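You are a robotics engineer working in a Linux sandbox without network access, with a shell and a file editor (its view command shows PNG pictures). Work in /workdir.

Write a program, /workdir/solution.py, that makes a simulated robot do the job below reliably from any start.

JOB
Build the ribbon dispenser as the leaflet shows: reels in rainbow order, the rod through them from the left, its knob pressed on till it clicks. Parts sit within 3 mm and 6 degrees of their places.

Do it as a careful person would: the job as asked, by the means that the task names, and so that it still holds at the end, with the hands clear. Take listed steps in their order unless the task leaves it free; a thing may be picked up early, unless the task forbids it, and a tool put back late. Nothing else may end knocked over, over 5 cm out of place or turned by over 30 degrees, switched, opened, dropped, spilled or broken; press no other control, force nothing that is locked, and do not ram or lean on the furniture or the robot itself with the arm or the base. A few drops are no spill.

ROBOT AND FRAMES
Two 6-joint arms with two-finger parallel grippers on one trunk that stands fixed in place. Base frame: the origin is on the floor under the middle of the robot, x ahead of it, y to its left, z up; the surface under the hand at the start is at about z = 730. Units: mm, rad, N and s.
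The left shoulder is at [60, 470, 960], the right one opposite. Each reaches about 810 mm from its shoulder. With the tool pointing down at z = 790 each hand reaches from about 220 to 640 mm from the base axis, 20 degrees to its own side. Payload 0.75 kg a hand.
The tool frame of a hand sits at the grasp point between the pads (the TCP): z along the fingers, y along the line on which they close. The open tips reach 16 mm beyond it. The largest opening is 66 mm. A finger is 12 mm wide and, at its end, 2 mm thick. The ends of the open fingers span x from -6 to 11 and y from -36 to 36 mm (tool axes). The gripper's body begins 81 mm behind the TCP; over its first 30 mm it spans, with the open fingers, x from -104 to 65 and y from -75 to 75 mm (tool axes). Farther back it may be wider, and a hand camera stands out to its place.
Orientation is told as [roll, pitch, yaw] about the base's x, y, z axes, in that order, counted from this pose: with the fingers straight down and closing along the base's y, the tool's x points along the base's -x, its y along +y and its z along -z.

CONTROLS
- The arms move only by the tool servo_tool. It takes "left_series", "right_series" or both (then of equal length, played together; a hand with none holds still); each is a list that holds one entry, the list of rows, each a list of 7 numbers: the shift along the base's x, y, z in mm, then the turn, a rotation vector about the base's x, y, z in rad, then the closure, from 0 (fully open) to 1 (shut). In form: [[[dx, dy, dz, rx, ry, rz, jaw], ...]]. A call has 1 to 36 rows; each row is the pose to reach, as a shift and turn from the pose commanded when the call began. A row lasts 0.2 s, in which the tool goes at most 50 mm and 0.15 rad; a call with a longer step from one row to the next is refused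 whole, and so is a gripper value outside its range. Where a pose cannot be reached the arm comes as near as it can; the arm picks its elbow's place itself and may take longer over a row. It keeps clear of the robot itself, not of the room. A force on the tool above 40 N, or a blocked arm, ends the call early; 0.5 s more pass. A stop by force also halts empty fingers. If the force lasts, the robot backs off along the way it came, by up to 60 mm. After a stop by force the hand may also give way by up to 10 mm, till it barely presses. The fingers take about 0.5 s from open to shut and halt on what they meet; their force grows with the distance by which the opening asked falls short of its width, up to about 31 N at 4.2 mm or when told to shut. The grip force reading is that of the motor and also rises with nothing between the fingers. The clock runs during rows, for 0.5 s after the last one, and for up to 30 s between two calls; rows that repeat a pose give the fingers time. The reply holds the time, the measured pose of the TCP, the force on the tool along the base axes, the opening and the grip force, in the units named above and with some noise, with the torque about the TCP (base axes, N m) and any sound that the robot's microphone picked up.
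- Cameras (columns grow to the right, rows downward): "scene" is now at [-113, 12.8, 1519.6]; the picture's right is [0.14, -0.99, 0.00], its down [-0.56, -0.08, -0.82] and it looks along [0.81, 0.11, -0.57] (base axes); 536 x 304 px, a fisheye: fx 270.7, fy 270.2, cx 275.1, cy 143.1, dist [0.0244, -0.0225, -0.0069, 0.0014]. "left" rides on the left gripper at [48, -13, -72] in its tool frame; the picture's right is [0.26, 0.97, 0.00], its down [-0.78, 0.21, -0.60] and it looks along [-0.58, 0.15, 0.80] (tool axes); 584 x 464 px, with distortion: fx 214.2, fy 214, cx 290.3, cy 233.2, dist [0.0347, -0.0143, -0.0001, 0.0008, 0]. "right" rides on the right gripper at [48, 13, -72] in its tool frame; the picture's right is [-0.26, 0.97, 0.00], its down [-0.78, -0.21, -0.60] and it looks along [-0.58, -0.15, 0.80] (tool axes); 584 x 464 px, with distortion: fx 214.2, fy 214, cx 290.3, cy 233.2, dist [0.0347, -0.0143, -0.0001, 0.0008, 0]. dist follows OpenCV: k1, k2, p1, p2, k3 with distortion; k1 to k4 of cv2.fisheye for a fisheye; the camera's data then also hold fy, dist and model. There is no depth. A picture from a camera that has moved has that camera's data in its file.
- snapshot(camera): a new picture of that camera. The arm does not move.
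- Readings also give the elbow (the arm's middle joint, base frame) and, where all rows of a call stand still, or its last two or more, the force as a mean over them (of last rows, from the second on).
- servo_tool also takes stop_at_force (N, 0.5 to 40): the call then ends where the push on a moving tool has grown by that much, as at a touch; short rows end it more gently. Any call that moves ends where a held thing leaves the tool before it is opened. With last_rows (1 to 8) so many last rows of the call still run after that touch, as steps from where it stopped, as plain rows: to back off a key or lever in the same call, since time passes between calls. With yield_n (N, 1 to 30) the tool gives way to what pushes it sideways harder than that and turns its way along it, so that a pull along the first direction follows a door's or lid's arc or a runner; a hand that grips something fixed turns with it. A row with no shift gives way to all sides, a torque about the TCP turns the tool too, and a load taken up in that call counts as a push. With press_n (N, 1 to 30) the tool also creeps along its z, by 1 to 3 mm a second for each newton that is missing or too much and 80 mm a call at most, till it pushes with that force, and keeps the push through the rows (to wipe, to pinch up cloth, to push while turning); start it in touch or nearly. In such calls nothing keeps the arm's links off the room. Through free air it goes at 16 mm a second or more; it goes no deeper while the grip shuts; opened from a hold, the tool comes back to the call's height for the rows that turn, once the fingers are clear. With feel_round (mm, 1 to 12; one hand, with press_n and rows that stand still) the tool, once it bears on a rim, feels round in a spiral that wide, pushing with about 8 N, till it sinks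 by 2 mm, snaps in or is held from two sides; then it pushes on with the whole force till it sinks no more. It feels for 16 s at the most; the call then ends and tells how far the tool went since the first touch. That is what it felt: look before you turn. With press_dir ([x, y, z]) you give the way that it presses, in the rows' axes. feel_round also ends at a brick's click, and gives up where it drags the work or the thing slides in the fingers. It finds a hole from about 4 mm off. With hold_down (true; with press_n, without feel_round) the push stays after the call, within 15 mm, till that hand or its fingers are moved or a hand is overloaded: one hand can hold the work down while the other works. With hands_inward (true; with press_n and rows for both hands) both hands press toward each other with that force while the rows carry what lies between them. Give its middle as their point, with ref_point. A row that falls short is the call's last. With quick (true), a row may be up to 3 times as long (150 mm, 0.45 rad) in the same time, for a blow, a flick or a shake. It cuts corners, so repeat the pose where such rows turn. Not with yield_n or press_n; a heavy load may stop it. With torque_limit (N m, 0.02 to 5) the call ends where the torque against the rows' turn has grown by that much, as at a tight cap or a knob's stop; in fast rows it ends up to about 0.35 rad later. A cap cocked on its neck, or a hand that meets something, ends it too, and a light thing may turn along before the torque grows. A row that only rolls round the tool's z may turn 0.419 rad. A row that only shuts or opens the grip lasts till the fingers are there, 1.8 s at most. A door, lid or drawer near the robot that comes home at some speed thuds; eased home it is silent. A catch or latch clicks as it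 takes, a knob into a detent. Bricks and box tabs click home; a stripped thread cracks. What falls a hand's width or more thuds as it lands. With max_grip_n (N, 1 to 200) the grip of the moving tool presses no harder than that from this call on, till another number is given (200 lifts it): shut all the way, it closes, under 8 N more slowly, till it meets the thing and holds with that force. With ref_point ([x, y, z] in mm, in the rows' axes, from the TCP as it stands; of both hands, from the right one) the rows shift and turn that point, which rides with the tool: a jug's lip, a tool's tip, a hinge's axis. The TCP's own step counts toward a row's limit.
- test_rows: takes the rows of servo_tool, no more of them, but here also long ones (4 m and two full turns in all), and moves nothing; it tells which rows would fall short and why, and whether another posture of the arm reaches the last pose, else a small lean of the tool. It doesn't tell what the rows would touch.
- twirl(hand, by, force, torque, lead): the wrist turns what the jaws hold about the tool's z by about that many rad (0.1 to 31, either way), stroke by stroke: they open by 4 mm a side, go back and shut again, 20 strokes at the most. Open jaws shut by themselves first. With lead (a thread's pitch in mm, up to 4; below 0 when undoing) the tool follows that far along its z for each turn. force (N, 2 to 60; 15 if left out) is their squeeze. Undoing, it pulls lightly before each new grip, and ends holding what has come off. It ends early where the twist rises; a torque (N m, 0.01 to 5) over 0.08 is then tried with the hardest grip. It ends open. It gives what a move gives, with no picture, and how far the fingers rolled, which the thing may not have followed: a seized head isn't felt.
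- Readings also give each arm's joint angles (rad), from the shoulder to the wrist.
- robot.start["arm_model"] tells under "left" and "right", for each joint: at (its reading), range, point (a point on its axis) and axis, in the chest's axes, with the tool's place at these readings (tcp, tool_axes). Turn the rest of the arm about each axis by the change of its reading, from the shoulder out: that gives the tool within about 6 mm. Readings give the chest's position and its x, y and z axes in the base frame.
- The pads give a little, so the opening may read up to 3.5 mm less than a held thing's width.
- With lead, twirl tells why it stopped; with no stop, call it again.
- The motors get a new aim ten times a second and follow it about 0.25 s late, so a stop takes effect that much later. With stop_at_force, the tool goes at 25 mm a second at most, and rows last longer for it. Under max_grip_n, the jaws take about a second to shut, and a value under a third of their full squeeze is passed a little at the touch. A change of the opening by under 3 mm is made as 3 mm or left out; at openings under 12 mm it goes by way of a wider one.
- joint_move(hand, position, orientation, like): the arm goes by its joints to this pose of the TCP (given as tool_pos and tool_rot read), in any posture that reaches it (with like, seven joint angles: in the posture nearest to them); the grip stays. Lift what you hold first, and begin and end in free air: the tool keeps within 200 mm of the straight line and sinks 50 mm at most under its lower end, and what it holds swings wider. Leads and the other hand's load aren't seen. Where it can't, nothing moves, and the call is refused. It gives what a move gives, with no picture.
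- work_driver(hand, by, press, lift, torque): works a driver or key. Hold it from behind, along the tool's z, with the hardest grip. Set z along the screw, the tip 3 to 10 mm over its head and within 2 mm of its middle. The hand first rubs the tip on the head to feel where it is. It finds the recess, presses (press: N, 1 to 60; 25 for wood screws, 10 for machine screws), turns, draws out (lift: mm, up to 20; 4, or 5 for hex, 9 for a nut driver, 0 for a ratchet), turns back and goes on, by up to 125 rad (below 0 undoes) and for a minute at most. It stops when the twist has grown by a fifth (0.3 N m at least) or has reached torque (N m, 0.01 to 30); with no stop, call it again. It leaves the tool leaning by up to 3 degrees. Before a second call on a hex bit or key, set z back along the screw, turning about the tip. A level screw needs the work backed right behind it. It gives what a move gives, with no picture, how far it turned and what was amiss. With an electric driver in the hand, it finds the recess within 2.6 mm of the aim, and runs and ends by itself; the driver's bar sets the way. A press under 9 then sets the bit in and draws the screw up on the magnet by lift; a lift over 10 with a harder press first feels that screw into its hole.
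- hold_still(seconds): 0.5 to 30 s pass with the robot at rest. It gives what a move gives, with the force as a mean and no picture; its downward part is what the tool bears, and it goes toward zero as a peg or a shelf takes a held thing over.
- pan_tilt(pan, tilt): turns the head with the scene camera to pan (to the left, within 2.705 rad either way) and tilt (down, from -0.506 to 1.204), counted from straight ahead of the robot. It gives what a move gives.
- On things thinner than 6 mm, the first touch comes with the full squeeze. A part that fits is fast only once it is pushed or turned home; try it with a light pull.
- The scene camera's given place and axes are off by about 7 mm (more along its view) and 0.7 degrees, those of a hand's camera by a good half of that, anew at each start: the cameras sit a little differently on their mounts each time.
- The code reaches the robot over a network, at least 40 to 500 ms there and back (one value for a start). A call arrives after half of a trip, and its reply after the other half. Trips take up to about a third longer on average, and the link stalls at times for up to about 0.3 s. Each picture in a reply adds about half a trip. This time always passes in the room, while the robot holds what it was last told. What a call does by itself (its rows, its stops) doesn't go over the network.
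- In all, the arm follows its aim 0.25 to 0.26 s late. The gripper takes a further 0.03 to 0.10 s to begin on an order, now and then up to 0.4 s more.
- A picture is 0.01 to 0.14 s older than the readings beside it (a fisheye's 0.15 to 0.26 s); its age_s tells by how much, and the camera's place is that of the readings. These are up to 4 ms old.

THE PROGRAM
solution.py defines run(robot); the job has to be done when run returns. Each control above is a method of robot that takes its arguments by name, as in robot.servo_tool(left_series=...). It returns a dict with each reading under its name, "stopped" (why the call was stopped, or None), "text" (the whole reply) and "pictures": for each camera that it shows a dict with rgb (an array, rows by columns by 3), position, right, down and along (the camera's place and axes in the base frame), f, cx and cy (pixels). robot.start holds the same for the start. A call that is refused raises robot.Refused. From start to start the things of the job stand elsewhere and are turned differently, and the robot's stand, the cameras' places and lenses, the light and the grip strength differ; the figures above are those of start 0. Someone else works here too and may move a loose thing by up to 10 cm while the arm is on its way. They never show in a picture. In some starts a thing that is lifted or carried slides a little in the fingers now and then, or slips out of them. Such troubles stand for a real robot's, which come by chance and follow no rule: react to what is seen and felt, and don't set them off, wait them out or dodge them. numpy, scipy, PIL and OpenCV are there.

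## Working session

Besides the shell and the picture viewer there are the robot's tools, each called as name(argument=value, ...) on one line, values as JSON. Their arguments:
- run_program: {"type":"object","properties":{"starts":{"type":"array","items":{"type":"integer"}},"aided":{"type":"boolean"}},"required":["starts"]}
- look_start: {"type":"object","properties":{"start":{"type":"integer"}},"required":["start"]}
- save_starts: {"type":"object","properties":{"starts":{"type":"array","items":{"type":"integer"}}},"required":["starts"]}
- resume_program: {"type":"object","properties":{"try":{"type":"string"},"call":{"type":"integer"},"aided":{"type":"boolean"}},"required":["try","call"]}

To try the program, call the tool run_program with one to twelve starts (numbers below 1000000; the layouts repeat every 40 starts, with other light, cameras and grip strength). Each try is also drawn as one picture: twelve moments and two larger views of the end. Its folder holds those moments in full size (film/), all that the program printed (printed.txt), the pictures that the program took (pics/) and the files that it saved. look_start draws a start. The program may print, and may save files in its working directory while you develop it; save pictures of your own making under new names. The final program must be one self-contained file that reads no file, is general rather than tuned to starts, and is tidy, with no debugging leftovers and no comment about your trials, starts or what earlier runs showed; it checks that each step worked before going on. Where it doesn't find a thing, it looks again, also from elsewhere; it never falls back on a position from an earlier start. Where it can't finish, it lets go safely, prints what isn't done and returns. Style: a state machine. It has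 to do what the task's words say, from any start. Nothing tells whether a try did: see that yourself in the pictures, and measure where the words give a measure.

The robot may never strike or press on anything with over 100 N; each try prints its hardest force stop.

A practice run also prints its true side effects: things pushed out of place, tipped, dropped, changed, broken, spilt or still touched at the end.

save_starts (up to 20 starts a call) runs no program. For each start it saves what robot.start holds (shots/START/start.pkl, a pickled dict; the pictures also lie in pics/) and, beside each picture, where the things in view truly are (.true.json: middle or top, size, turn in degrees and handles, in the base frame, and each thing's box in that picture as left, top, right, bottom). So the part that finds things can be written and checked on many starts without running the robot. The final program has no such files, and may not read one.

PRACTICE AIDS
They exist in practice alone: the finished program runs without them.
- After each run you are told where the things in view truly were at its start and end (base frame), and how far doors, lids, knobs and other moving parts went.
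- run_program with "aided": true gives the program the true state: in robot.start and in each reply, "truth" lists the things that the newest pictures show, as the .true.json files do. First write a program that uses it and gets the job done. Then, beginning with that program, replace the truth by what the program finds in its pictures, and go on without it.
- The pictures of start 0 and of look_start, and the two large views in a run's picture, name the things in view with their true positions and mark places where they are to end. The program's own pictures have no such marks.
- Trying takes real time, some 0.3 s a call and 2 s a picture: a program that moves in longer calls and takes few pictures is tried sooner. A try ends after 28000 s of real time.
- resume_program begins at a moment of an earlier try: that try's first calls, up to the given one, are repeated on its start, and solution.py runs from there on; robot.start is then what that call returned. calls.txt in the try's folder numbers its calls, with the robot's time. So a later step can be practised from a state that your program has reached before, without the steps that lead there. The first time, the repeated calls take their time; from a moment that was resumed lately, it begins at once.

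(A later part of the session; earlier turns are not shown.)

View /workdir/v/a.png

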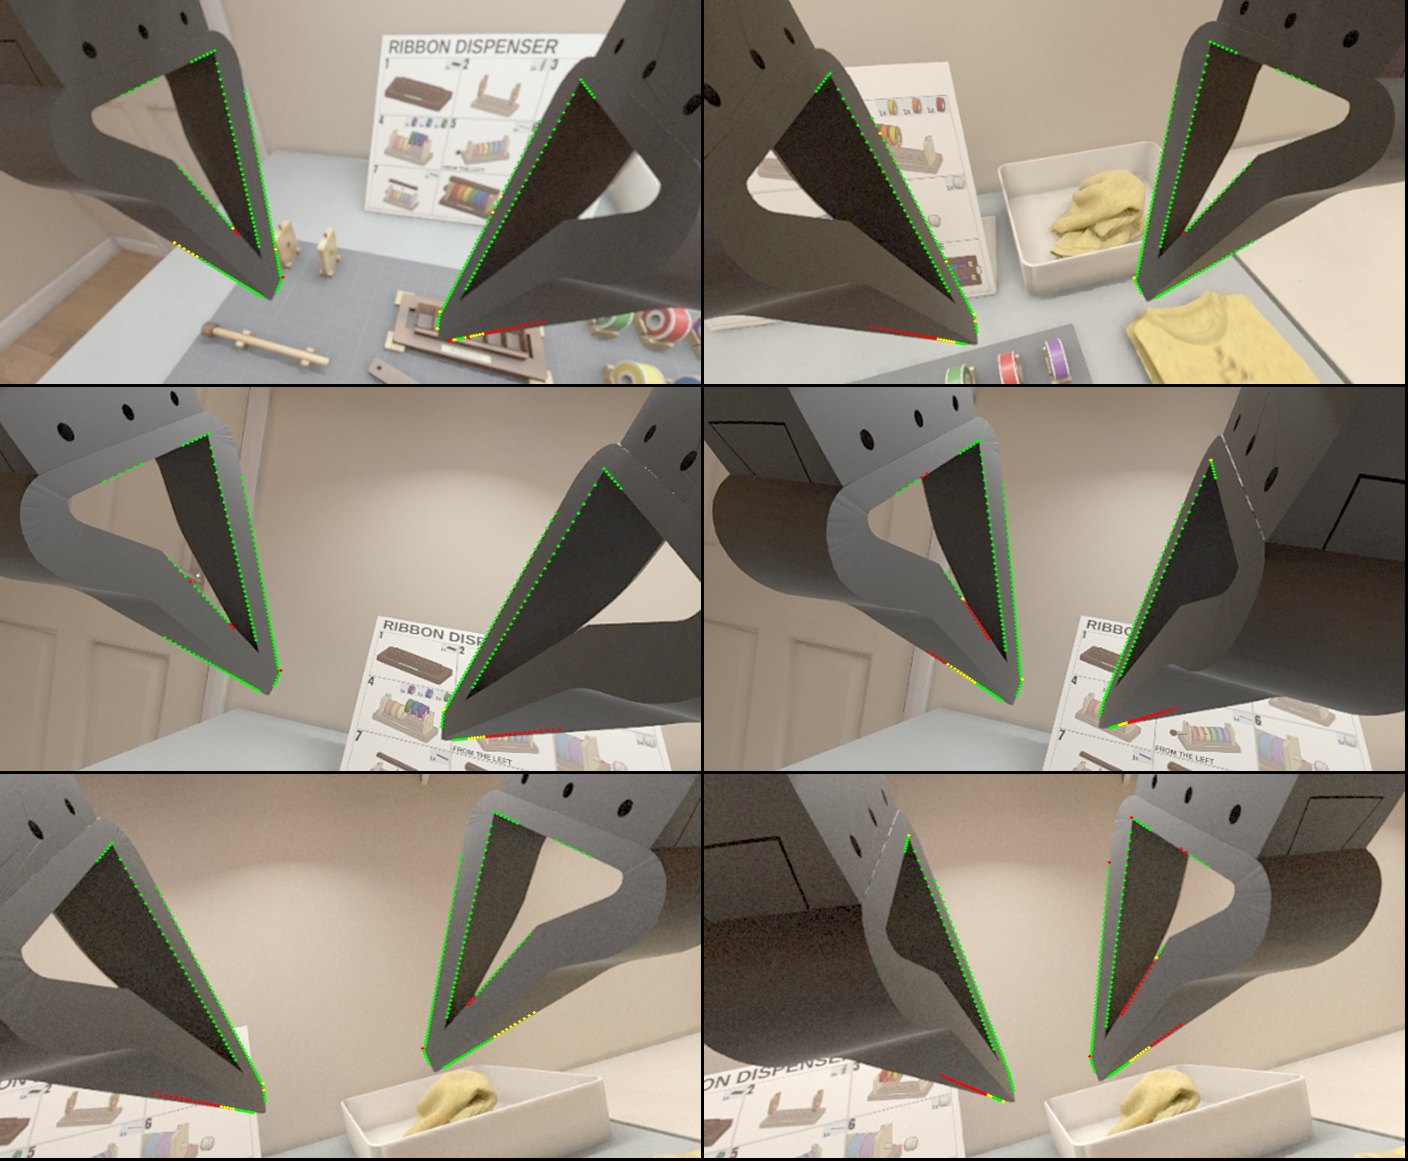

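```bash
cd /workdir; ls; ls src dev runs; wc -l src/* dev/*.py; cat src/a_geometry.py src/b_model.py
```

```text
dev
pics
runs
shots
solution.py
src
start0
v
dev:
base0.py
crop.py
ex2.py
ex3.py
fing.pkl
fing.py
kin0.py
lib.py
loc0.py
loc5.pkl
loc5b.pkl
mont.py
refine.py
sweep.py
t1.py
t2.py
t3.py
t4.py
t5.py
t6.py
u.py

runs:
002_start1
004_start0
005_start23
006_start23

src:
a_geometry.py
b_model.py
c_vision.py
   89 src/a_geometry.py
  178 src/b_model.py
  283 src/c_vision.py
   40 dev/base0.py
   13 dev/crop.py
   44 dev/ex2.py
   21 dev/ex3.py
   68 dev/fing.py
   24 dev/kin0.py
   40 dev/lib.py
   65 dev/loc0.py
   12 dev/mont.py
   45 dev/refine.py
   47 dev/sweep.py
    8 dev/t1.py
    8 dev/t2.py
    7 dev/t3.py
   19 dev/t4.py
   29 dev/t5.py
   10 dev/t6.py
   27 dev/u.py
 1077 total
"""Builds the ribbon dispenser with two arms.

All planning is done in the board frame: its origin lies on the mat under the middle of the
dispenser's base, x points away from the robot, y to the left along the rod, z up (mm, rad).
Each hand's camera is located by fitting a model of the kit to its picture; that corrects the
arm's readings and shows how a part sits in the fingers. A state machine runs the leaflet's steps.
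"""
import itertools

import cv2
import numpy as np
from scipy.ndimage import gaussian_filter1d
from scipy.spatial import ConvexHull
from scipy.spatial.transform import Rotation

X, Y, Z = np.eye(3)


# ---------------------------------------------------------------- geometry

def unit(v):
    v = np.asarray(v, float)
    return v / (np.linalg.norm(v, axis=-1, keepdims=True) + 1e-12)


def turn(vector):
    """Rotation matrix of a rotation vector."""
    return cv2.Rodrigues(np.asarray(vector, float))[0]


def turn_vector(matrix):
    return Rotation.from_matrix(matrix).as_rotvec()


def pose(position=(0, 0, 0), rotation=None):
    result = np.eye(4)
    result[:3, 3] = position
    if rotation is not None:
        result[:3, :3] = rotation
    return result


def inverse(frame):
    return pose(-frame[:3, :3].T @ frame[:3, 3], frame[:3, :3].T)


def carry(frame, points):
    return np.asarray(points, float) @ frame[:3, :3].T + frame[:3, 3]


def shifted(frame, shift):
    return pose(frame[:3, 3] + shift, frame[:3, :3])


def nudged(frame, change):
    """The frame moved by a shift and a turn about its own origin, both in the outer axes."""
    return pose(frame[:3, 3] + change[:3], turn(change[3:]) @ frame[:3, :3])


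def difference(goal, frame):
    """The change that nudges a frame onto the goal."""
    return np.r_[goal[:3, 3] - frame[:3, 3], turn_vector(goal[:3, :3] @ frame[:3, :3].T)]


def between(first, last, share):
    return nudged(first, share * difference(last, first))


def turned_about(frame, point, vector):
    return pose(point, turn(vector)) @ pose(-np.asarray(point, float)) @ frame


def skew(v):
    return np.array([[0, -v[2], v[1]], [v[2], 0, -v[0]], [-v[1], v[0], 0]])


def both(rotation):
    """The 6 x 6 matrix that turns a shift and a turn together."""
    return np.kron(np.eye(2), rotation)


def spread(shift, angle, rotation=np.eye(3)):
    """Covariance of a pose from deviations in mm and degrees along the given axes."""
    sigma = np.r_[np.broadcast_to(shift, 3), np.radians(np.broadcast_to(angle, 3))]
    return both(rotation) @ np.diag(sigma ** 2) @ both(rotation).T


def degrees_between(a, b):
    return np.degrees(np.arccos(np.clip(np.dot(unit(a), unit(b)), -1, 1)))


# ---------------------------------------------------------------- the kit, as convex pieces

COLOURS = {
    "mat": (112, 112, 116), "walnut": (135, 92, 72), "maple": (215, 178, 125), "brass": (185, 140, 55),
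    "label": (235, 210, 160), "white": (225, 218, 210), "hollow": (45, 32, 26), "bore": (120, 114, 108),
    "red": (200, 45, 50), "orange": (230, 120, 40), "yellow": (225, 190, 55), "green": (65, 150, 70),
    "blue": (55, 105, 190), "purple": (130, 65, 165), "black": (25, 24, 24),
}
RAINBOW = ("red", "orange", "yellow", "green", "blue", "purple")
MAT = (-190, 130, -340, 380)
GRID_PITCH = 20
BASE_TOP = 16.0
CHEEK_Y = 76.5
TAB_DEPTH = 10.0
CHEEK_TOP = 74.0
PEG_TIP = 83.0
BORE_HEIGHT = 39.0
ROD_HEIGHT = BASE_TOP - TAB_DEPTH + BORE_HEIGHT
SHAFT_LENGTH = 176.0
REEL_REST = 43.5
POCKET_PITCH = 22.5


class Piece:
    """A convex solid of one colour: its bounding planes and sample points along its edges."""

    def __init__(self, points, colour, step=2.0, traced=True):
        self.colour = colour
        hull = ConvexHull(np.asarray(points, float))
        corners, faces = hull.points, hull.equations
        self.corners = corners[hull.vertices]
        self.planes = faces[np.unique(np.round(faces, 4) + 0.0, axis=0, return_index=True)[1]]
        self.middle = (corners.min(0) + corners.max(0)) / 2
        self.radius = np.linalg.norm(corners - self.middle, axis=1).max()
        samples = [np.empty((0, 12))]
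        for i, k in np.ndindex(hull.neighbors.shape if traced else (0, 0)):
            j = hull.neighbors[i, k]
            if j < i or faces[i, :3] @ faces[j, :3] > 0.9999:
                continue
            a, b = corners[np.delete(hull.simplices[i], k)]
            length = np.linalg.norm(b - a)
            if length > 0.5:
                count = max(1, round(length / step))
                spots = a + (np.arange(count)[:, None] + 0.5) / count * (b - a)
                rest = np.r_[(b - a) / length, faces[i, :3], faces[j, :3]]
                samples.append(np.c_[spots, np.tile(rest, (count, 1))])
        self.edges = np.vstack(samples)


def block(x, y, z, colour, **options):
    return Piece(list(itertools.product(x, y, z)), colour, **options)


def prism(outline, axis, ends, colour, **options):
    return Piece([np.insert(np.array(p, float), axis, e) for p in outline for e in ends], colour, **options)


def lathe(profile, axis, colour, centre=(0, 0), sides=24):
    """A solid of revolution from (place along the axis, radius) pairs."""
    angles = np.arange(sides) * 2 * np.pi / sides
    ring = np.c_[np.cos(angles), np.sin(angles)] * (1 + 3.3 / sides ** 2)
    return Piece([np.insert(centre + r * p, axis, e) for e, r in profile for p in ring], colour)


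def arc(u, v, radius, quarter):
    angles = (quarter + np.linspace(0, 1, 5)) * np.pi / 2
    return list(np.c_[u + radius * np.cos(angles), v + radius * np.sin(angles)])


def rounded(half_u, half_v, radius):
    u, v = half_u - radius, half_v - radius
    return arc(u, v, radius, 0) + arc(-u, v, radius, 1) + arc(-u, -v, radius, 2) + arc(u, -v, radius, 3)


def disc(half_length, radius, axis, colour, centre=(0, 0), sides=20):
    return lathe([(-half_length, radius), (half_length, radius)], axis, colour, centre, sides)


class Shape:
    """A rigid set of pieces."""

    def __init__(self, pieces):
        self.pieces = pieces
        self.edges = np.vstack([p.edges for p in pieces])
        self.owner = np.concatenate([np.full(len(p.edges), i) for i, p in enumerate(pieces)])
        self.middles = np.array([p.middle for p in pieces])
        self.radii = np.array([p.radius for p in pieces])
        self.corners = np.vstack([p.corners for p in pieces])
        self.colours = np.array([COLOURS[p.colour] for p in pieces], float)


REEL_STANDS = [(x, y) for x in (-25, 75) for y in (-180, -240, -300)]
CHEEK_STANDS = [(75, 230), (75, 310)]
ROD_STAND = (-96, 346, 17)
KNOB_STAND = (-129, -230.5, 11)
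SIGNS = (-1, 1)


def board_shape():
    pieces = [block(MAT[:2], MAT[2:], (-6, 0), "mat", step=5)]
    for a, b in itertools.product(SIGNS, SIGNS):
        pieces.append(block((a * 24.5, a * 50.5), (b * 95.5, b * 103.5), (0, 7.8), "maple"))
        pieces.append(block((a * 42.5, a * 50.5), (b * 77.5, b * 95.5), (0, 7.8), "maple"))
        for x, y in CHEEK_STANDS:
            pieces.append(block((x + a * 14, x + a * 24), (y + b * 5.6, y + b * 11.6), (0, 10), "maple"))
    for a in SIGNS:
        for y in (200, 300):
            x = ROD_STAND[0]
            pieces.append(block((x + a * 6, x + a * 12.3), (y - 5, y + 5), (0, 17), "maple"))
        x, y = KNOB_STAND[0], KNOB_STAND[1] - 9.5
        pieces.append(block((x + a * 8.5, x + a * 12.5), (y - 12, y + 12), (0, 2.8), "maple"))
        for x, y in REEL_STANDS:
            wedge = [(x + a * u, z) for u, z in ((9, 0), (25.5, 0), (25.5, 13), (21.5, 13))]
            pieces.append(prism(wedge, 1, (y - 13, y + 13), "maple"))
            pieces.append(block((x - 11, x + 11), (y + a * 10.2, y + a * 13), (0, 12), "maple"))
    return Shape(pieces)


def base_shape():
    pieces = [prism(rounded(42, 95, 7), 2, (0, BASE_TOP), "walnut"),
              block((-39, -30), (-30, 30), (BASE_TOP, 16.7), "label")]
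    for a in SIGNS:
        pieces.append(block((-18.4, 18.4), (a * 71.1, a * 81.9), (15.9, BASE_TOP + 0.02), "hollow"))
        wedge = [(a * x, z) for x, z in ((12, 16), (25.4, 16), (25.4, 29), (21.3, 29), (12, 18))]
        pieces.append(prism(wedge, 1, (-69, 69), "walnut"))
    for y in (np.arange(7) - 3) * POCKET_PITCH:
        fin = [(y - 1.5, 16), (y + 1.5, 16), (y - 1.5, 30), (y + 1.5, 30), (y - 0.3, 32), (y + 0.3, 32)]
        pieces.append(prism(fin, 0, (-17, 17), "walnut", traced=False))
    return Shape(pieces)


def cheek_shape():
    """Origin in the middle of the tab's end."""
    top = CHEEK_TOP - 6
    outline = [(-27, TAB_DEPTH), (27, TAB_DEPTH)] + arc(21, top, 6, 0) + arc(-21, top, 6, 1)
    return Shape([prism(outline, 1, (-5, 5), "maple"),
                  block((-18, 18), (-5, 5), (0, TAB_DEPTH), "maple"),
                  lathe([(CHEEK_TOP, 3), (PEG_TIP - 1.2, 3), (PEG_TIP, 2)], 2, "brass", sides=16),
                  disc(5.02, 5.6, 1, "hollow", (0, BORE_HEIGHT), 16)])


def reel_shape(colour):
    flanges = [lathe([(a * 7.5, 25), (a * 9, 25)], 1, "white", sides=48) for a in SIGNS]
    return Shape(flanges + [disc(7.5, 23.8, 1, colour, sides=36), disc(9.02, 22, 1, colour, sides=36),
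                            disc(9.04, 13, 1, "white"), disc(9.06, 8.3, 1, "bore")])


def rod_shape():
    """Origin under the head; the shaft runs along -y."""
    shaft = [(0, 5), (1.5 - SHAFT_LENGTH, 5), (-SHAFT_LENGTH, 3.8)]
    return Shape([lathe(shaft, 1, "maple"), lathe([(0, 8), (2, 11), (13, 11), (18, 7)], 1, "walnut")])


def knob_shape():
    """Origin in the mouth of its hole, which faces +y."""
    return Shape([lathe([(0, 8), (-3, 11), (-14, 11), (-19, 7)], 1, "white"),
                  lathe([(0.02, 5.2), (-1, 5.2)], 1, "bore", sides=16)])


def rail_shape():
    holes = [disc(5.02, 3.4, 2, "hollow", (0, a * CHEEK_Y), 16) for a in SIGNS]
    return Shape([prism(rounded(11, 88, 5), 2, (-5, 5), "walnut")] + holes)


def finger_shape(side):
    """One finger in the tool's axes, with its tip's inner face at y = 0."""
    sections = [(16.3, -5.2, 5.2, 0, 2), (-38, -21.5, 17, 5, 18), (-52, -25.5, 22, 6, 25), (-60, -22, 20, 6.5, 25)]
    blade = [(x, side * y, z) for z, *r in sections for x in r[:2] for y in r[2:]]
    return Shape([Piece(blade, "black", traced=False),
                  block((-20, 18), (side * 6.5, side * 25), (-82, -60), "black", traced=False)])


BOARD, BASE, CHEEK, ROD, KNOB, RAIL = (board_shape(), base_shape(), cheek_shape(), rod_shape(),
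                                       knob_shape(), rail_shape())
REELS = {colour: reel_shape(colour) for colour in RAINBOW}
FINGERS = {side: finger_shape(side) for side in SIGNS}
```

```bash
cd /workdir; cat src/c_vision.py; cat dev/lib.py dev/base0.py dev/kin0.py
```

```text
# ---------------------------------------------------------------- seeing

def cast(eye, rays, bodies):
    """First hit of unit rays on (shape, pose) bodies: its distance, body, colour and normal."""
    reach = np.full(len(rays), np.inf)
    which = np.full(len(rays), -1)
    colour = np.zeros((len(rays), 3))
    normal = np.zeros((len(rays), 3))
    for number, (shape, frame) in enumerate(bodies):
        origin, local = carry(inverse(frame), eye), rays @ frame[:3, :3]
        offsets = shape.middles - origin
        along = offsets @ local.T
        beyond = ((offsets ** 2).sum(1) - shape.radii ** 2)[:, None]
        close = (beyond < 0) | ((along > 0) & (along ** 2 > beyond))
        for i in np.flatnonzero(close.any(1)):
            planes, chosen = shape.pieces[i].planes, np.flatnonzero(close[i])
            slope = local[chosen] @ planes[:, :3].T + 1e-12
            cross = -(planes[:, :3] @ origin + planes[:, 3]) / slope
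            entries = np.where(slope < 0, cross, -np.inf)
            face, entry = entries.argmax(1), entries.max(1)
            hit = (entry < np.where(slope > 0, cross, np.inf).min(1)) & (entry > 0) & (entry < reach[chosen])
            chosen = chosen[hit]
            reach[chosen], which[chosen], colour[chosen] = entry[hit], number, shape.colours[i]
            normal[chosen] = planes[face[hit], :3] @ frame[:3, :3].T
    return reach, which, colour, normal


def tint(rgb):
    """Hue and saturation as a vector that does not depend on brightness."""
    logs = np.log(np.maximum(rgb, 0) + 8.0)
    return logs - logs.mean(-1, keepdims=True)


class View:
    """A picture with its lens. Image points are those of an ideal pinhole camera, counted from its axis."""

    def __init__(self, picture):
        self.rgb = np.asarray(picture["rgb"], np.float32)
        self.f = picture["f"]
        self.scale = np.array([picture["f"], picture["fy"]])
        self.centre = np.array([picture["cx"], picture["cy"]])
        self.dist = np.asarray(picture["dist"], float)
        self.fisheye = picture["model"] == "fisheye"
        u, _, vt = np.linalg.svd(np.c_[picture["right"], picture["down"], picture["along"]])
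        self.given = pose(picture["position"], u @ vt)
        self.pose = None
        self.covariance = None

    def pixels(self, points):
        flat, k = points / self.f, self.dist
        x, y = flat[..., 0], flat[..., 1]
        r2 = x * x + y * y
        if self.fisheye:
            r = np.sqrt(r2) + 1e-9
            t = np.arctan(r)
            bent = flat * (t * (1 + k[0] * t ** 2 + k[1] * t ** 4 + k[2] * t ** 6 + k[3] * t ** 8) / r)[..., None]
        else:
            capped = np.minimum(r2, 3.6)
            gain = 1 + k[0] * capped + k[1] * capped ** 2 + k[4] * capped ** 3
            bent = np.stack([x * gain + 2 * k[2] * x * y + k[3] * (r2 + 2 * x * x),
                             y * gain + k[2] * (r2 + 2 * y * y) + 2 * k[3] * x * y], -1)
        return bent * self.scale + self.centre

    def project(self, points):
        """Image points and depths of points in the board frame."""
        local = (points - self.pose[:3, 3]) @ self.pose[:3, :3]
        return self.f * local[..., :2] / np.maximum(local[..., 2:], 1e-3), local[..., 2]

    def rays(self, points):
        return unit(np.c_[points, np.full(len(points), self.f)]) @ self.pose[:3, :3].T

    def shows(self, points, depth, margin=5):
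        pixels = self.pixels(np.clip(points, -2000, 2000))
        inside = (pixels > margin) & (pixels < np.array(self.rgb.shape[1::-1]) - 1 - margin)
        return inside.all(-1) & (depth > 8)

    def sample(self, points):
        pixels = self.pixels(points).astype(np.float32)
        grid = pixels.reshape(len(points), -1, 2)
        found = cv2.remap(self.rgb, grid, None, cv2.INTER_LINEAR, borderMode=cv2.BORDER_REPLICATE)
        return found.reshape(*pixels.shape[:-1], 3)

    def across(self, points, tangents):
        """Image points, image normals and depths of samples on edges."""
        spots, depth = self.project(points)
        way = unit(self.project(points + 0.05 * tangents)[0] - spots)
        return spots, np.c_[-way[:, 1], way[:, 0]], depth

    def profiles(self, spots, normals, reach, length):
        """Colours along each normal in half pixels, averaged along the edge."""
        offsets = np.arange(-reach, reach + 0.1, 0.5)
        ways = np.c_[normals[:, 1], -normals[:, 0]]
        along = np.linspace(-length, length, 2 * round(length) + 1)
        points = (spots[:, None, None] + offsets[:, None, None] * normals[:, None, None]
                  + along[:, None] * ways[:, None, None])
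        return offsets, self.sample(points).mean(2)

    def pull(self, points, normals):
        """How far each image point moves along its normal per mm that its point moves."""
        spots, depth = self.project(points)
        local = np.c_[self.f * normals, -(spots * normals).sum(1)] / np.maximum(depth, 1)[:, None]
        return local @ self.pose[:3, :3].T


def peaks(offsets, response, floor):
    """Local maxima of each row: their places to a fraction of a pixel, and their heights."""
    a, b, c = response[:, :-2], response[:, 1:-1], response[:, 2:]
    found = (b > a) & (b >= c) & (b > floor)
    places = offsets[1:-1] + 0.25 * (a - c) / np.minimum(a - 2 * b + c, -1e-9) * found
    return places, b * found


class Traces:
    """Samples on the model's lines in one view, each with the lines in the picture that it may match."""

    def __init__(self, points, spots, normals, places, merits, trust=0.0):
        order = np.argsort(-merits * np.exp(-(places / max(np.abs(places).max(initial=1), 1)) ** 2), axis=1)[:, :4]
        self.points, self.normals, self.trust = points, normals, trust
        self.places = np.take_along_axis(places, order, 1) + (spots * normals).sum(1)[:, None]
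        self.merits = np.take_along_axis(merits, order, 1)

    def match(self, view, points, width):
        """Each sample's way to its best line in pixels, and the weight of that match."""
        gaps = self.places - (view.project(points)[0] * self.normals).sum(1)[:, None]
        weights = self.merits / (1 + (gaps / width) ** 2) ** 2
        best = weights.argmax(1)[:, None]
        return np.take_along_axis(gaps, best, 1)[:, 0], np.take_along_axis(weights, best, 1)[:, 0]


def no_traces():
    return Traces(np.empty((0, 3)), np.empty((0, 2)), np.empty((0, 2)), np.empty((0, 4)), np.empty((0, 4)))


def thinned(spots, normals, cell):
    """Indices of one sample per image cell and direction."""
    heading = np.round(np.arctan2(normals[:, 1], normals[:, 0]) * 4 / np.pi) % 4
    keys = np.c_[np.floor(spots / cell), heading] @ [8192, 4, 1]
    return np.unique(keys, return_index=True)[1]


def edge_traces(view, traced, bodies, reach, cell=3.0):
    """Traces of the visible edges of the bodies with the given indices."""
    eye, rows = view.pose[:3, 3], []
    for number in traced:
        shape, frame = bodies[number]
        edges = shape.edges
        sight = unit(carry(inverse(frame), eye) - edges[:, :3])
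        first, second = (sight * edges[:, 6:9]).sum(1), (sight * edges[:, 9:]).sum(1)
        sharp = (edges[:, 6:9] * edges[:, 9:]).sum(1) < 0.87
        keep = ((first * second < 0) | (sharp & (first > 0))) & (np.abs((sight * edges[:, 3:6]).sum(1)) < 0.96)
        rows.append(np.c_[carry(frame, edges[keep, :3]), edges[keep, 3:6] @ frame[:3, :3].T])
    rows = np.vstack(rows)
    spots, normals, depth = view.across(rows[:, :3], rows[:, 3:])
    keep = view.shows(spots, depth)
    points, spots, normals = rows[keep, :3], spots[keep], normals[keep]
    distance = np.linalg.norm(points - eye, axis=1)
    keep = cast(eye, view.rays(spots), bodies)[0] > distance - 1.5
    keep = np.flatnonzero(keep)[thinned(spots[keep], normals[keep], cell)]
    if len(keep) == 0:
        return no_traces()
    points, spots, normals, distance = points[keep], spots[keep], normals[keep], distance[keep]

    steps = np.array([-3.2, -1.0, 1.0, 3.2])
    beside = (spots[:, None] + steps[:, None] * normals[:, None]).reshape(-1, 2)
    far, _, colour, facing = (a.reshape(len(spots), 4, -1) for a in cast(eye, view.rays(beside), bodies))
    finger = (colour == COLOURS["black"]).all(2) & (far[..., 0] < distance[:, None] + 3)
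    unknown = np.isinf(far[:, 1:3, 0]).any(1)
    shade = colour * (0.75 + 0.25 * facing[..., 2:])
    hue = np.where(unknown[:, None], 0, tint(colour[:, 2]) - tint(colour[:, 1]))
    light = np.where(unknown, 0, np.log((shade[:, 2].sum(1) + 1) / (shade[:, 1].sum(1) + 1)))
    distinct = (colour[:, 1] != colour[:, 2]).any(1)
    crease = (facing[:, 1] * facing[:, 2]).sum(1) < 0.6
    crowded = (colour[:, 0] != colour[:, 1]).any(1) | (colour[:, 2] != colour[:, 3]).any(1)
    trust = np.where(distinct, 1.0, 0.4 * crease) * np.where(crowded, 0.35, 1.0) * ~finger.any(1)
    keep = trust > 0
    if not keep.any():
        return no_traces()
    points, spots, normals, hue, light, trust = (a[keep] for a in (points, spots, normals, hue, light, trust))

    offsets, colours = view.profiles(spots, normals, reach + 3, 1.5)
    slope = 2 * gaussian_filter1d(colours, 1.6, axis=1, order=1, mode="nearest")
    relative = (slope / (colours + 8))[:, 1:-1]
    places, heights = peaks(offsets, np.linalg.norm(slope, axis=2), 1.5)
    strength = np.linalg.norm(relative, axis=2)
    merits = (heights > 0) * (np.abs(places) <= reach) * strength ** 2 / (strength ** 2 + 0.07 ** 2)
    hue_size = np.linalg.norm(hue, axis=1)[:, None]
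    hue_seen = (relative * unit(hue)[:, None]).sum(2) / (hue_size * 0.06 + 1e-9)
    merits *= np.where(hue_size > 0.2, np.clip(hue_seen, 0.05, 1), 1)
    merits *= np.where((np.abs(light) > 0.55)[:, None] & (relative.sum(2) * light[:, None] < 0), 0.25, 1)
    return Traces(points, spots, normals, places, merits * trust[:, None], trust.sum())


def grid_samples():
    xs, ys = (np.arange(low + GRID_PITCH, high - 1, GRID_PITCH) for low, high in (MAT[:2], MAT[2:]))
    parts = (0.28 * GRID_PITCH, 0.5 * GRID_PITCH, 0.72 * GRID_PITCH)
    along_y = [(x, y + d, 0, *Y) for x in xs for y in ys[:-1] for d in parts]
    return np.array(along_y + [(x + d, y, 0, *X) for x in xs[:-1] for y in ys for d in parts])


GRID = grid_samples()


def grid_traces(view, bodies, reach):
    """Traces of the thin lines on the mat."""
    points, tangents = GRID[:, :3], GRID[:, 3:]
    spots, normals, depth = view.across(points, tangents)
    pitch = np.abs((view.pull(points, normals) * np.cross(tangents, Z)).sum(1)) * GRID_PITCH
    keep = np.flatnonzero(view.shows(spots, depth, 8) & (pitch > 9))
    keep = keep[thinned(spots[keep], normals[keep], 6)]
    beside = (spots[keep, None] + np.array([-4, 4])[:, None] * normals[keep, None]).reshape(-1, 2)
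    colour = cast(view.pose[:3, 3], view.rays(beside), bodies)[2].reshape(-1, 2, 3)
    keep = keep[(colour == COLOURS["mat"]).all((1, 2))]
    if len(keep) == 0:
        return no_traces()
    offsets, colours = view.profiles(spots[keep], normals[keep], reach + 5, 3.5)
    grey = np.log(colours.mean(2) + 8)
    places, heights = peaks(offsets, -4 * gaussian_filter1d(grey, 2.6, axis=1, order=2, mode="nearest"), 0.002)
    smooth = gaussian_filter1d(grey, 1.5, axis=1, mode="nearest")
    even = np.abs(np.roll(smooth, 7, 1) - np.roll(smooth, -7, 1))[:, 1:-1] < 0.1
    within = np.abs(places) <= np.minimum(reach, pitch[keep, None] / 2)
    merits = even * within * heights ** 2 / (heights ** 2 + 0.008 ** 2)
    return Traces(points[keep], spots[keep], normals[keep], places, merits)


def solve(frame, prior, covariance, terms, reach, rounds=4):
    """Robust least squares for one pose; terms(frame, width) gives the rows, gaps and weights of the matches."""
    stiffness = np.linalg.inv(covariance)
    for width in np.geomspace(max(0.45 * reach, 0.7), max(0.2 * reach, 0.7), rounds):
        rows, gaps, weights = terms(frame, width)
        weights = weights / (1.3 * width) ** 2
        information = rows.T @ (rows * weights[:, None]) + stiffness
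        change = np.linalg.solve(information, rows.T @ (gaps * weights) + stiffness @ difference(prior, frame))
        frame = nudged(frame, change)
    return frame, np.linalg.inv(information)


def fit_camera(view, bodies, fixed, prior, covariance, reaches, start=None):
    """Sets the view's pose from the mat's lines and the fixed bodies; returns the score and share of matches."""
    view.pose = prior if start is None else start
    for reach in reaches:
        sets = [edge_traces(view, fixed, bodies, reach, 3.0 if reach < 5 else 6.0)]
        if reach < 10:
            sets.append(grid_traces(view, bodies, reach))

        def terms(frame, width):
            view.pose = frame
            parts = []
            for traces in sets:
                pull = -view.pull(traces.points, traces.normals)
                rows = np.c_[pull, np.cross(traces.points - frame[:3, 3], pull)]
                parts.append((rows, *traces.match(view, traces.points, width)))
            return [np.concatenate(column) for column in zip(*parts)]

        view.pose, view.covariance = solve(view.pose, prior, covariance, terms, reach)
    matched = [traces.match(view, traces.points, 1.0)[1].sum() for traces in sets]
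    return sum(matched), matched[0] / (sets[0].trust + 5)


def fit_body(shape, sights, prior, covariance, reaches, start=None):
    """Pose of a shape from (view, other bodies, carrier pose) sights, in the frame of its carrier.

    Returns the pose, its covariance, and the score and share of matches."""
    frame = prior if start is None else start
    for reach in reaches:
        sets = []
        for view, bodies, carrier in sights:
            traces = edge_traces(view, [0], [(shape, carrier @ frame)] + bodies, reach, 2.0)
            sets.append((view, carrier, traces, carry(inverse(carrier @ frame), traces.points)))

        def terms(frame, width):
            parts = []
            for view, carrier, traces, local in sets:
                points = carry(carrier @ frame, local)
                pull = view.pull(points, traces.normals) @ carrier[:3, :3]
                rows = np.c_[pull, np.cross(local @ frame[:3, :3].T, pull)]
                parts.append((rows, *traces.match(view, points, width)))
            return [np.concatenate(column) for column in zip(*parts)]

        frame, result = solve(frame, prior, covariance, terms, reach)
    score = terms(frame, 1.0)[2].sum()
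    return frame, result, score, score / (sum(traces.trust for _, _, traces, _ in sets) + 3)
import glob, pickle, json, time, sys, os
for _f in sorted(glob.glob('/workdir/src/[a-y]_*.py')): exec(compile(open(_f).read(),_f,'exec'))
np.set_printoptions(precision=2,suppress=True,linewidth=170)
def pics(run):
    L=pickle.load(open(glob.glob(f'/workdir/runs/{run}*/log.pkl')[0],'rb')); out=[]; last=None
    for n,k,r in L:
        if 'left_tool_pos' in r: last=r
        for c,p in (r.get('pictures') or {}).items(): out.append((c,p,last,r))
    return out
def show(name,im): cv2.imwrite(f'/workdir/v/{name}.png',np.clip(im,0,255).astype(np.uint8)[:,:,::-1])
def tile(ims,cols):
    H=max(i.shape[0] for i in ims)+3; W=max(i.shape[1] for i in ims)+3
    o=np.zeros(((len(ims)+cols-1)//cols*H,cols*W,3),np.uint8)
    for k,i in enumerate(ims): o[k//cols*H:k//cols*H+i.shape[0],k%cols*W:k%cols*W+i.shape[1]]=i
    return o
def overlay(view,sets,box=None,s=2,g=0.7,flip=True):
    im=(255*(view.rgb/255)**g).astype(np.uint8); H,W=im.shape[:2]
    if flip: im=im[::-1,::-1]
    x0,y0,x1,y1=box or (0,0,W,H)
    im=cv2.copyMakeBorder(np.ascontiguousarray(im),400,400,400,400,0)
    im=cv2.resize(im[400+y0:400+y1,400+x0:400+x1],None,fx=s,fy=s,interpolation=cv2.INTER_CUBIC)
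    for t in sets:
        if not len(t.points): continue
        gap,w=t.match(view,t.points,1.0); px=view.pixels(view.project(t.points)[0])
        if flip: px=[W-1,H-1]-px
        for p,gp,ww in zip((px-[x0,y0]+.5)*s-.5,gap,w):
            c=(0,255,0) if abs(gp)<.5 and ww>.03 else (255,255,0) if abs(gp)<1.2 and ww>.01 else (255,0,0)
            cv2.circle(im,(int(p[0]*8),int(p[1]*8)),8,c,-1,cv2.LINE_AA,3)
    return im
def around(view,point,r):
    p=[583,463]-view.pixels(view.project(np.array([point],float))[0])[0]; x,y=int(p[0]),int(p[1]); return (x-r,y-r,x+r,y+r)
def kit(rail=None):
    b=[(BOARD,pose()),(BASE,pose())]+[(CHEEK,pose((x,y,0))) for x,y in CHEEK_STANDS]+[(ROD,pose(ROD_STAND)),(KNOB,pose(KNOB_STAND))]
    b+=[(REELS[c],pose((x,y,27))) for c,(x,y) in zip(['yellow','blue','orange','green','red','purple'],REEL_STANDS)]
    if rail is not None: b.append((RAIL,pose((rail[0],rail[1],5),turn([0,0,np.radians(rail[2]+90)]))))
    return b
NC={'left':np.array([[0.256,-0.7758,-0.5767,48.15],[0.9667,0.2055,0.1527,-13.05],[0,-0.5965,0.8026,-72.12],[0,0,0,1]]),
'right':np.array([[-0.256,-0.7758,-0.5767,48.86],[0.9667,-0.2055,-0.1527,12.43],[0,-0.5965,0.8026,-72.22],[0,0,0,1]])}
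for _h in NC: _u,_s,_v=np.linalg.svd(NC[_h][:3,:3]); NC[_h][:3,:3]=_u@_v
def fingers(tool,w): return [(FINGERS[s],tool@pose((0,s*w/2,0))) for s in SIGNS]
import numpy as np, pickle, os, sys, time
from scipy.spatial.transform import Rotation as Rot
R0=np.diag([-1.,1.,-1.])
def rpy2R(r): return Rot.from_euler('xyz',r).as_matrix()@R0
def R2rpy(R): return Rot.from_matrix(R@R0).as_euler('xyz')
def rv(R): return Rot.from_matrix(R).as_rotvec()
def Rv(v): return Rot.from_rotvec(v).as_matrix()
def unit(v): v=np.asarray(v,float); return v/np.linalg.norm(v)
class Dev:
    def __init__(s,robot):
        s.r=robot; s.last=robot.start; s.log=[('start',{},robot.start)]
        s.cmd={h:[np.array(s.last[h+'_tool_pos']),rpy2R(s.last[h+'_tool_rot'])] for h in('left','right')}
        s.jaw={'left':0.,'right':0.}
    def call(s,name,**k):
        t=time.time(); r=getattr(s.r,name)(**k); s.log.append((name,k,r))
        if 'left_tool_pos' in r: s.last=r
        print(len(s.log)-1,name,'dt %.2f'%(time.time()-t),r.get('stopped'),list(r.get('pictures',{}) or {}))
        return r
    def meas(s,h): return np.array(s.last[h+'_tool_pos']),rpy2R(s.last[h+'_tool_rot'])
    def go(s,h,p,R,jaw=None,v=35,w=0.12,hold=1,**k):
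        if jaw is not None: s.jaw[h]=jaw
        p0,Rc=s.cmd[h]; d=np.asarray(p,float)-p0; a=rv(R@Rc.T)
        n=int(max(1,np.ceil(np.linalg.norm(d)/v),np.ceil(np.linalg.norm(a)/w)))
        rows=[[*(d*i/n),*(a*i/n),s.jaw[h]] for i in range(1,n+1)]
        rows+=[rows[-1]]*hold
        r=s.call('servo_tool',**{h+'_series':[[list(map(float,x)) for x in rows]]},**k)
        s.cmd[h]=[np.asarray(p,float),R]
        pm,Rm=s.meas(h)
        print('   ',h,'cmd',np.round(p,1),'err',np.round(pm-p,1),np.round(np.degrees(rv(Rm@R.T)),1),'F',r[h+'_force'],'q',r[h+'_joint angles'],'w',r[h+'_gripper_width'])
        return r
    def snap(s,c): return s.call('snapshot',camera=c)
    def save(s): pickle.dump(s.log,open('log.pkl','wb'))
def look(h,campos,target,up=(0,0,1)):
    """tool pose such that hand camera sits at campos and looks at target"""
    sg=1 if h=='left' else -1
    al=unit([-0.58,0.15*sg,0.80]); rt=unit([0.26*sg,0.97,0]); dn=np.cross(al,rt)
    Rtc=np.c_[rt,dn,al]; ptc=np.array([48,-13*sg,-72.])
    a=unit(np.array(target,float)-campos); d=unit(np.array(up,float)-a*np.dot(a,up)); r=np.cross(d,a)
    R=np.c_[r,d,a]@Rtc.T
    return np.array(campos)-R@ptc,R
import numpy as np
from scipy.spatial.transform import Rotation as Rot
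L1=np.hypot(300,59.55); A1=np.arctan2(59.55,300); L2=300.; L3=199.8
SH={'left':np.array([60,470,960.]),'right':np.array([60,-470,960.])}
SG={'left':-1,'right':1}
LIM=np.array([[-3.054,3.054],[-1.815,1.2217],[0.035,3.1067],[-3.054,3.054],[-1.8326,2.199],[-3.054,3.054]])
def rz(a): c,s=np.cos(a),np.sin(a); return np.array([[c,-s,0],[s,c,0],[0,0,1.]])
def ry(a): c,s=np.cos(a),np.sin(a); return np.array([[c,0,s],[0,1,0],[-s,0,c]])
def fk(h,q):
    g=SG[h]; A=rz(g*q[0]); e=SH[h]+A@ry(q[1]+A1)@[0,0,L1]
    F=A@ry(q[1]+q[2]); w=e+F@[0,0,L2]; R=F@rz(g*q[3])@ry(q[4])@rz(g*q[5])
    return w+R@[0,0,L3],R
def ik(h,p,R,near=None):
    g=SG[h]; w=p-R[:,2]*L3-SH[h]; az=np.arctan2(w[1],w[0]); r=np.hypot(w[0],w[1]); d=np.hypot(r,w[2])
    if d>L1+L2-0.01: return None
    a=np.arccos((L1*L1+d*d-L2*L2)/(2*L1*d)); b=np.pi-np.arccos((L1*L1+L2*L2-d*d)/(2*L1*L2))
    u=np.arctan2(r,w[2])-a; q1=u-A1; q2=b+A1
    M=(rz(az)@ry(q1+q2)).T@R
    out=[]
    for s in(1,-1):
        q4=s*np.arccos(np.clip(M[2,2],-1,1)); q3=np.arctan2(s*M[1,2],s*M[0,2]); q5=np.arctan2(s*M[2,1],-s*M[2,0])
        out.append(np.array([g*az,q1,q2,g*q3,q4,g*q5]))
    if near is None: return out[0]
    return min(out,key=lambda q:np.abs(q-near).sum())
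```

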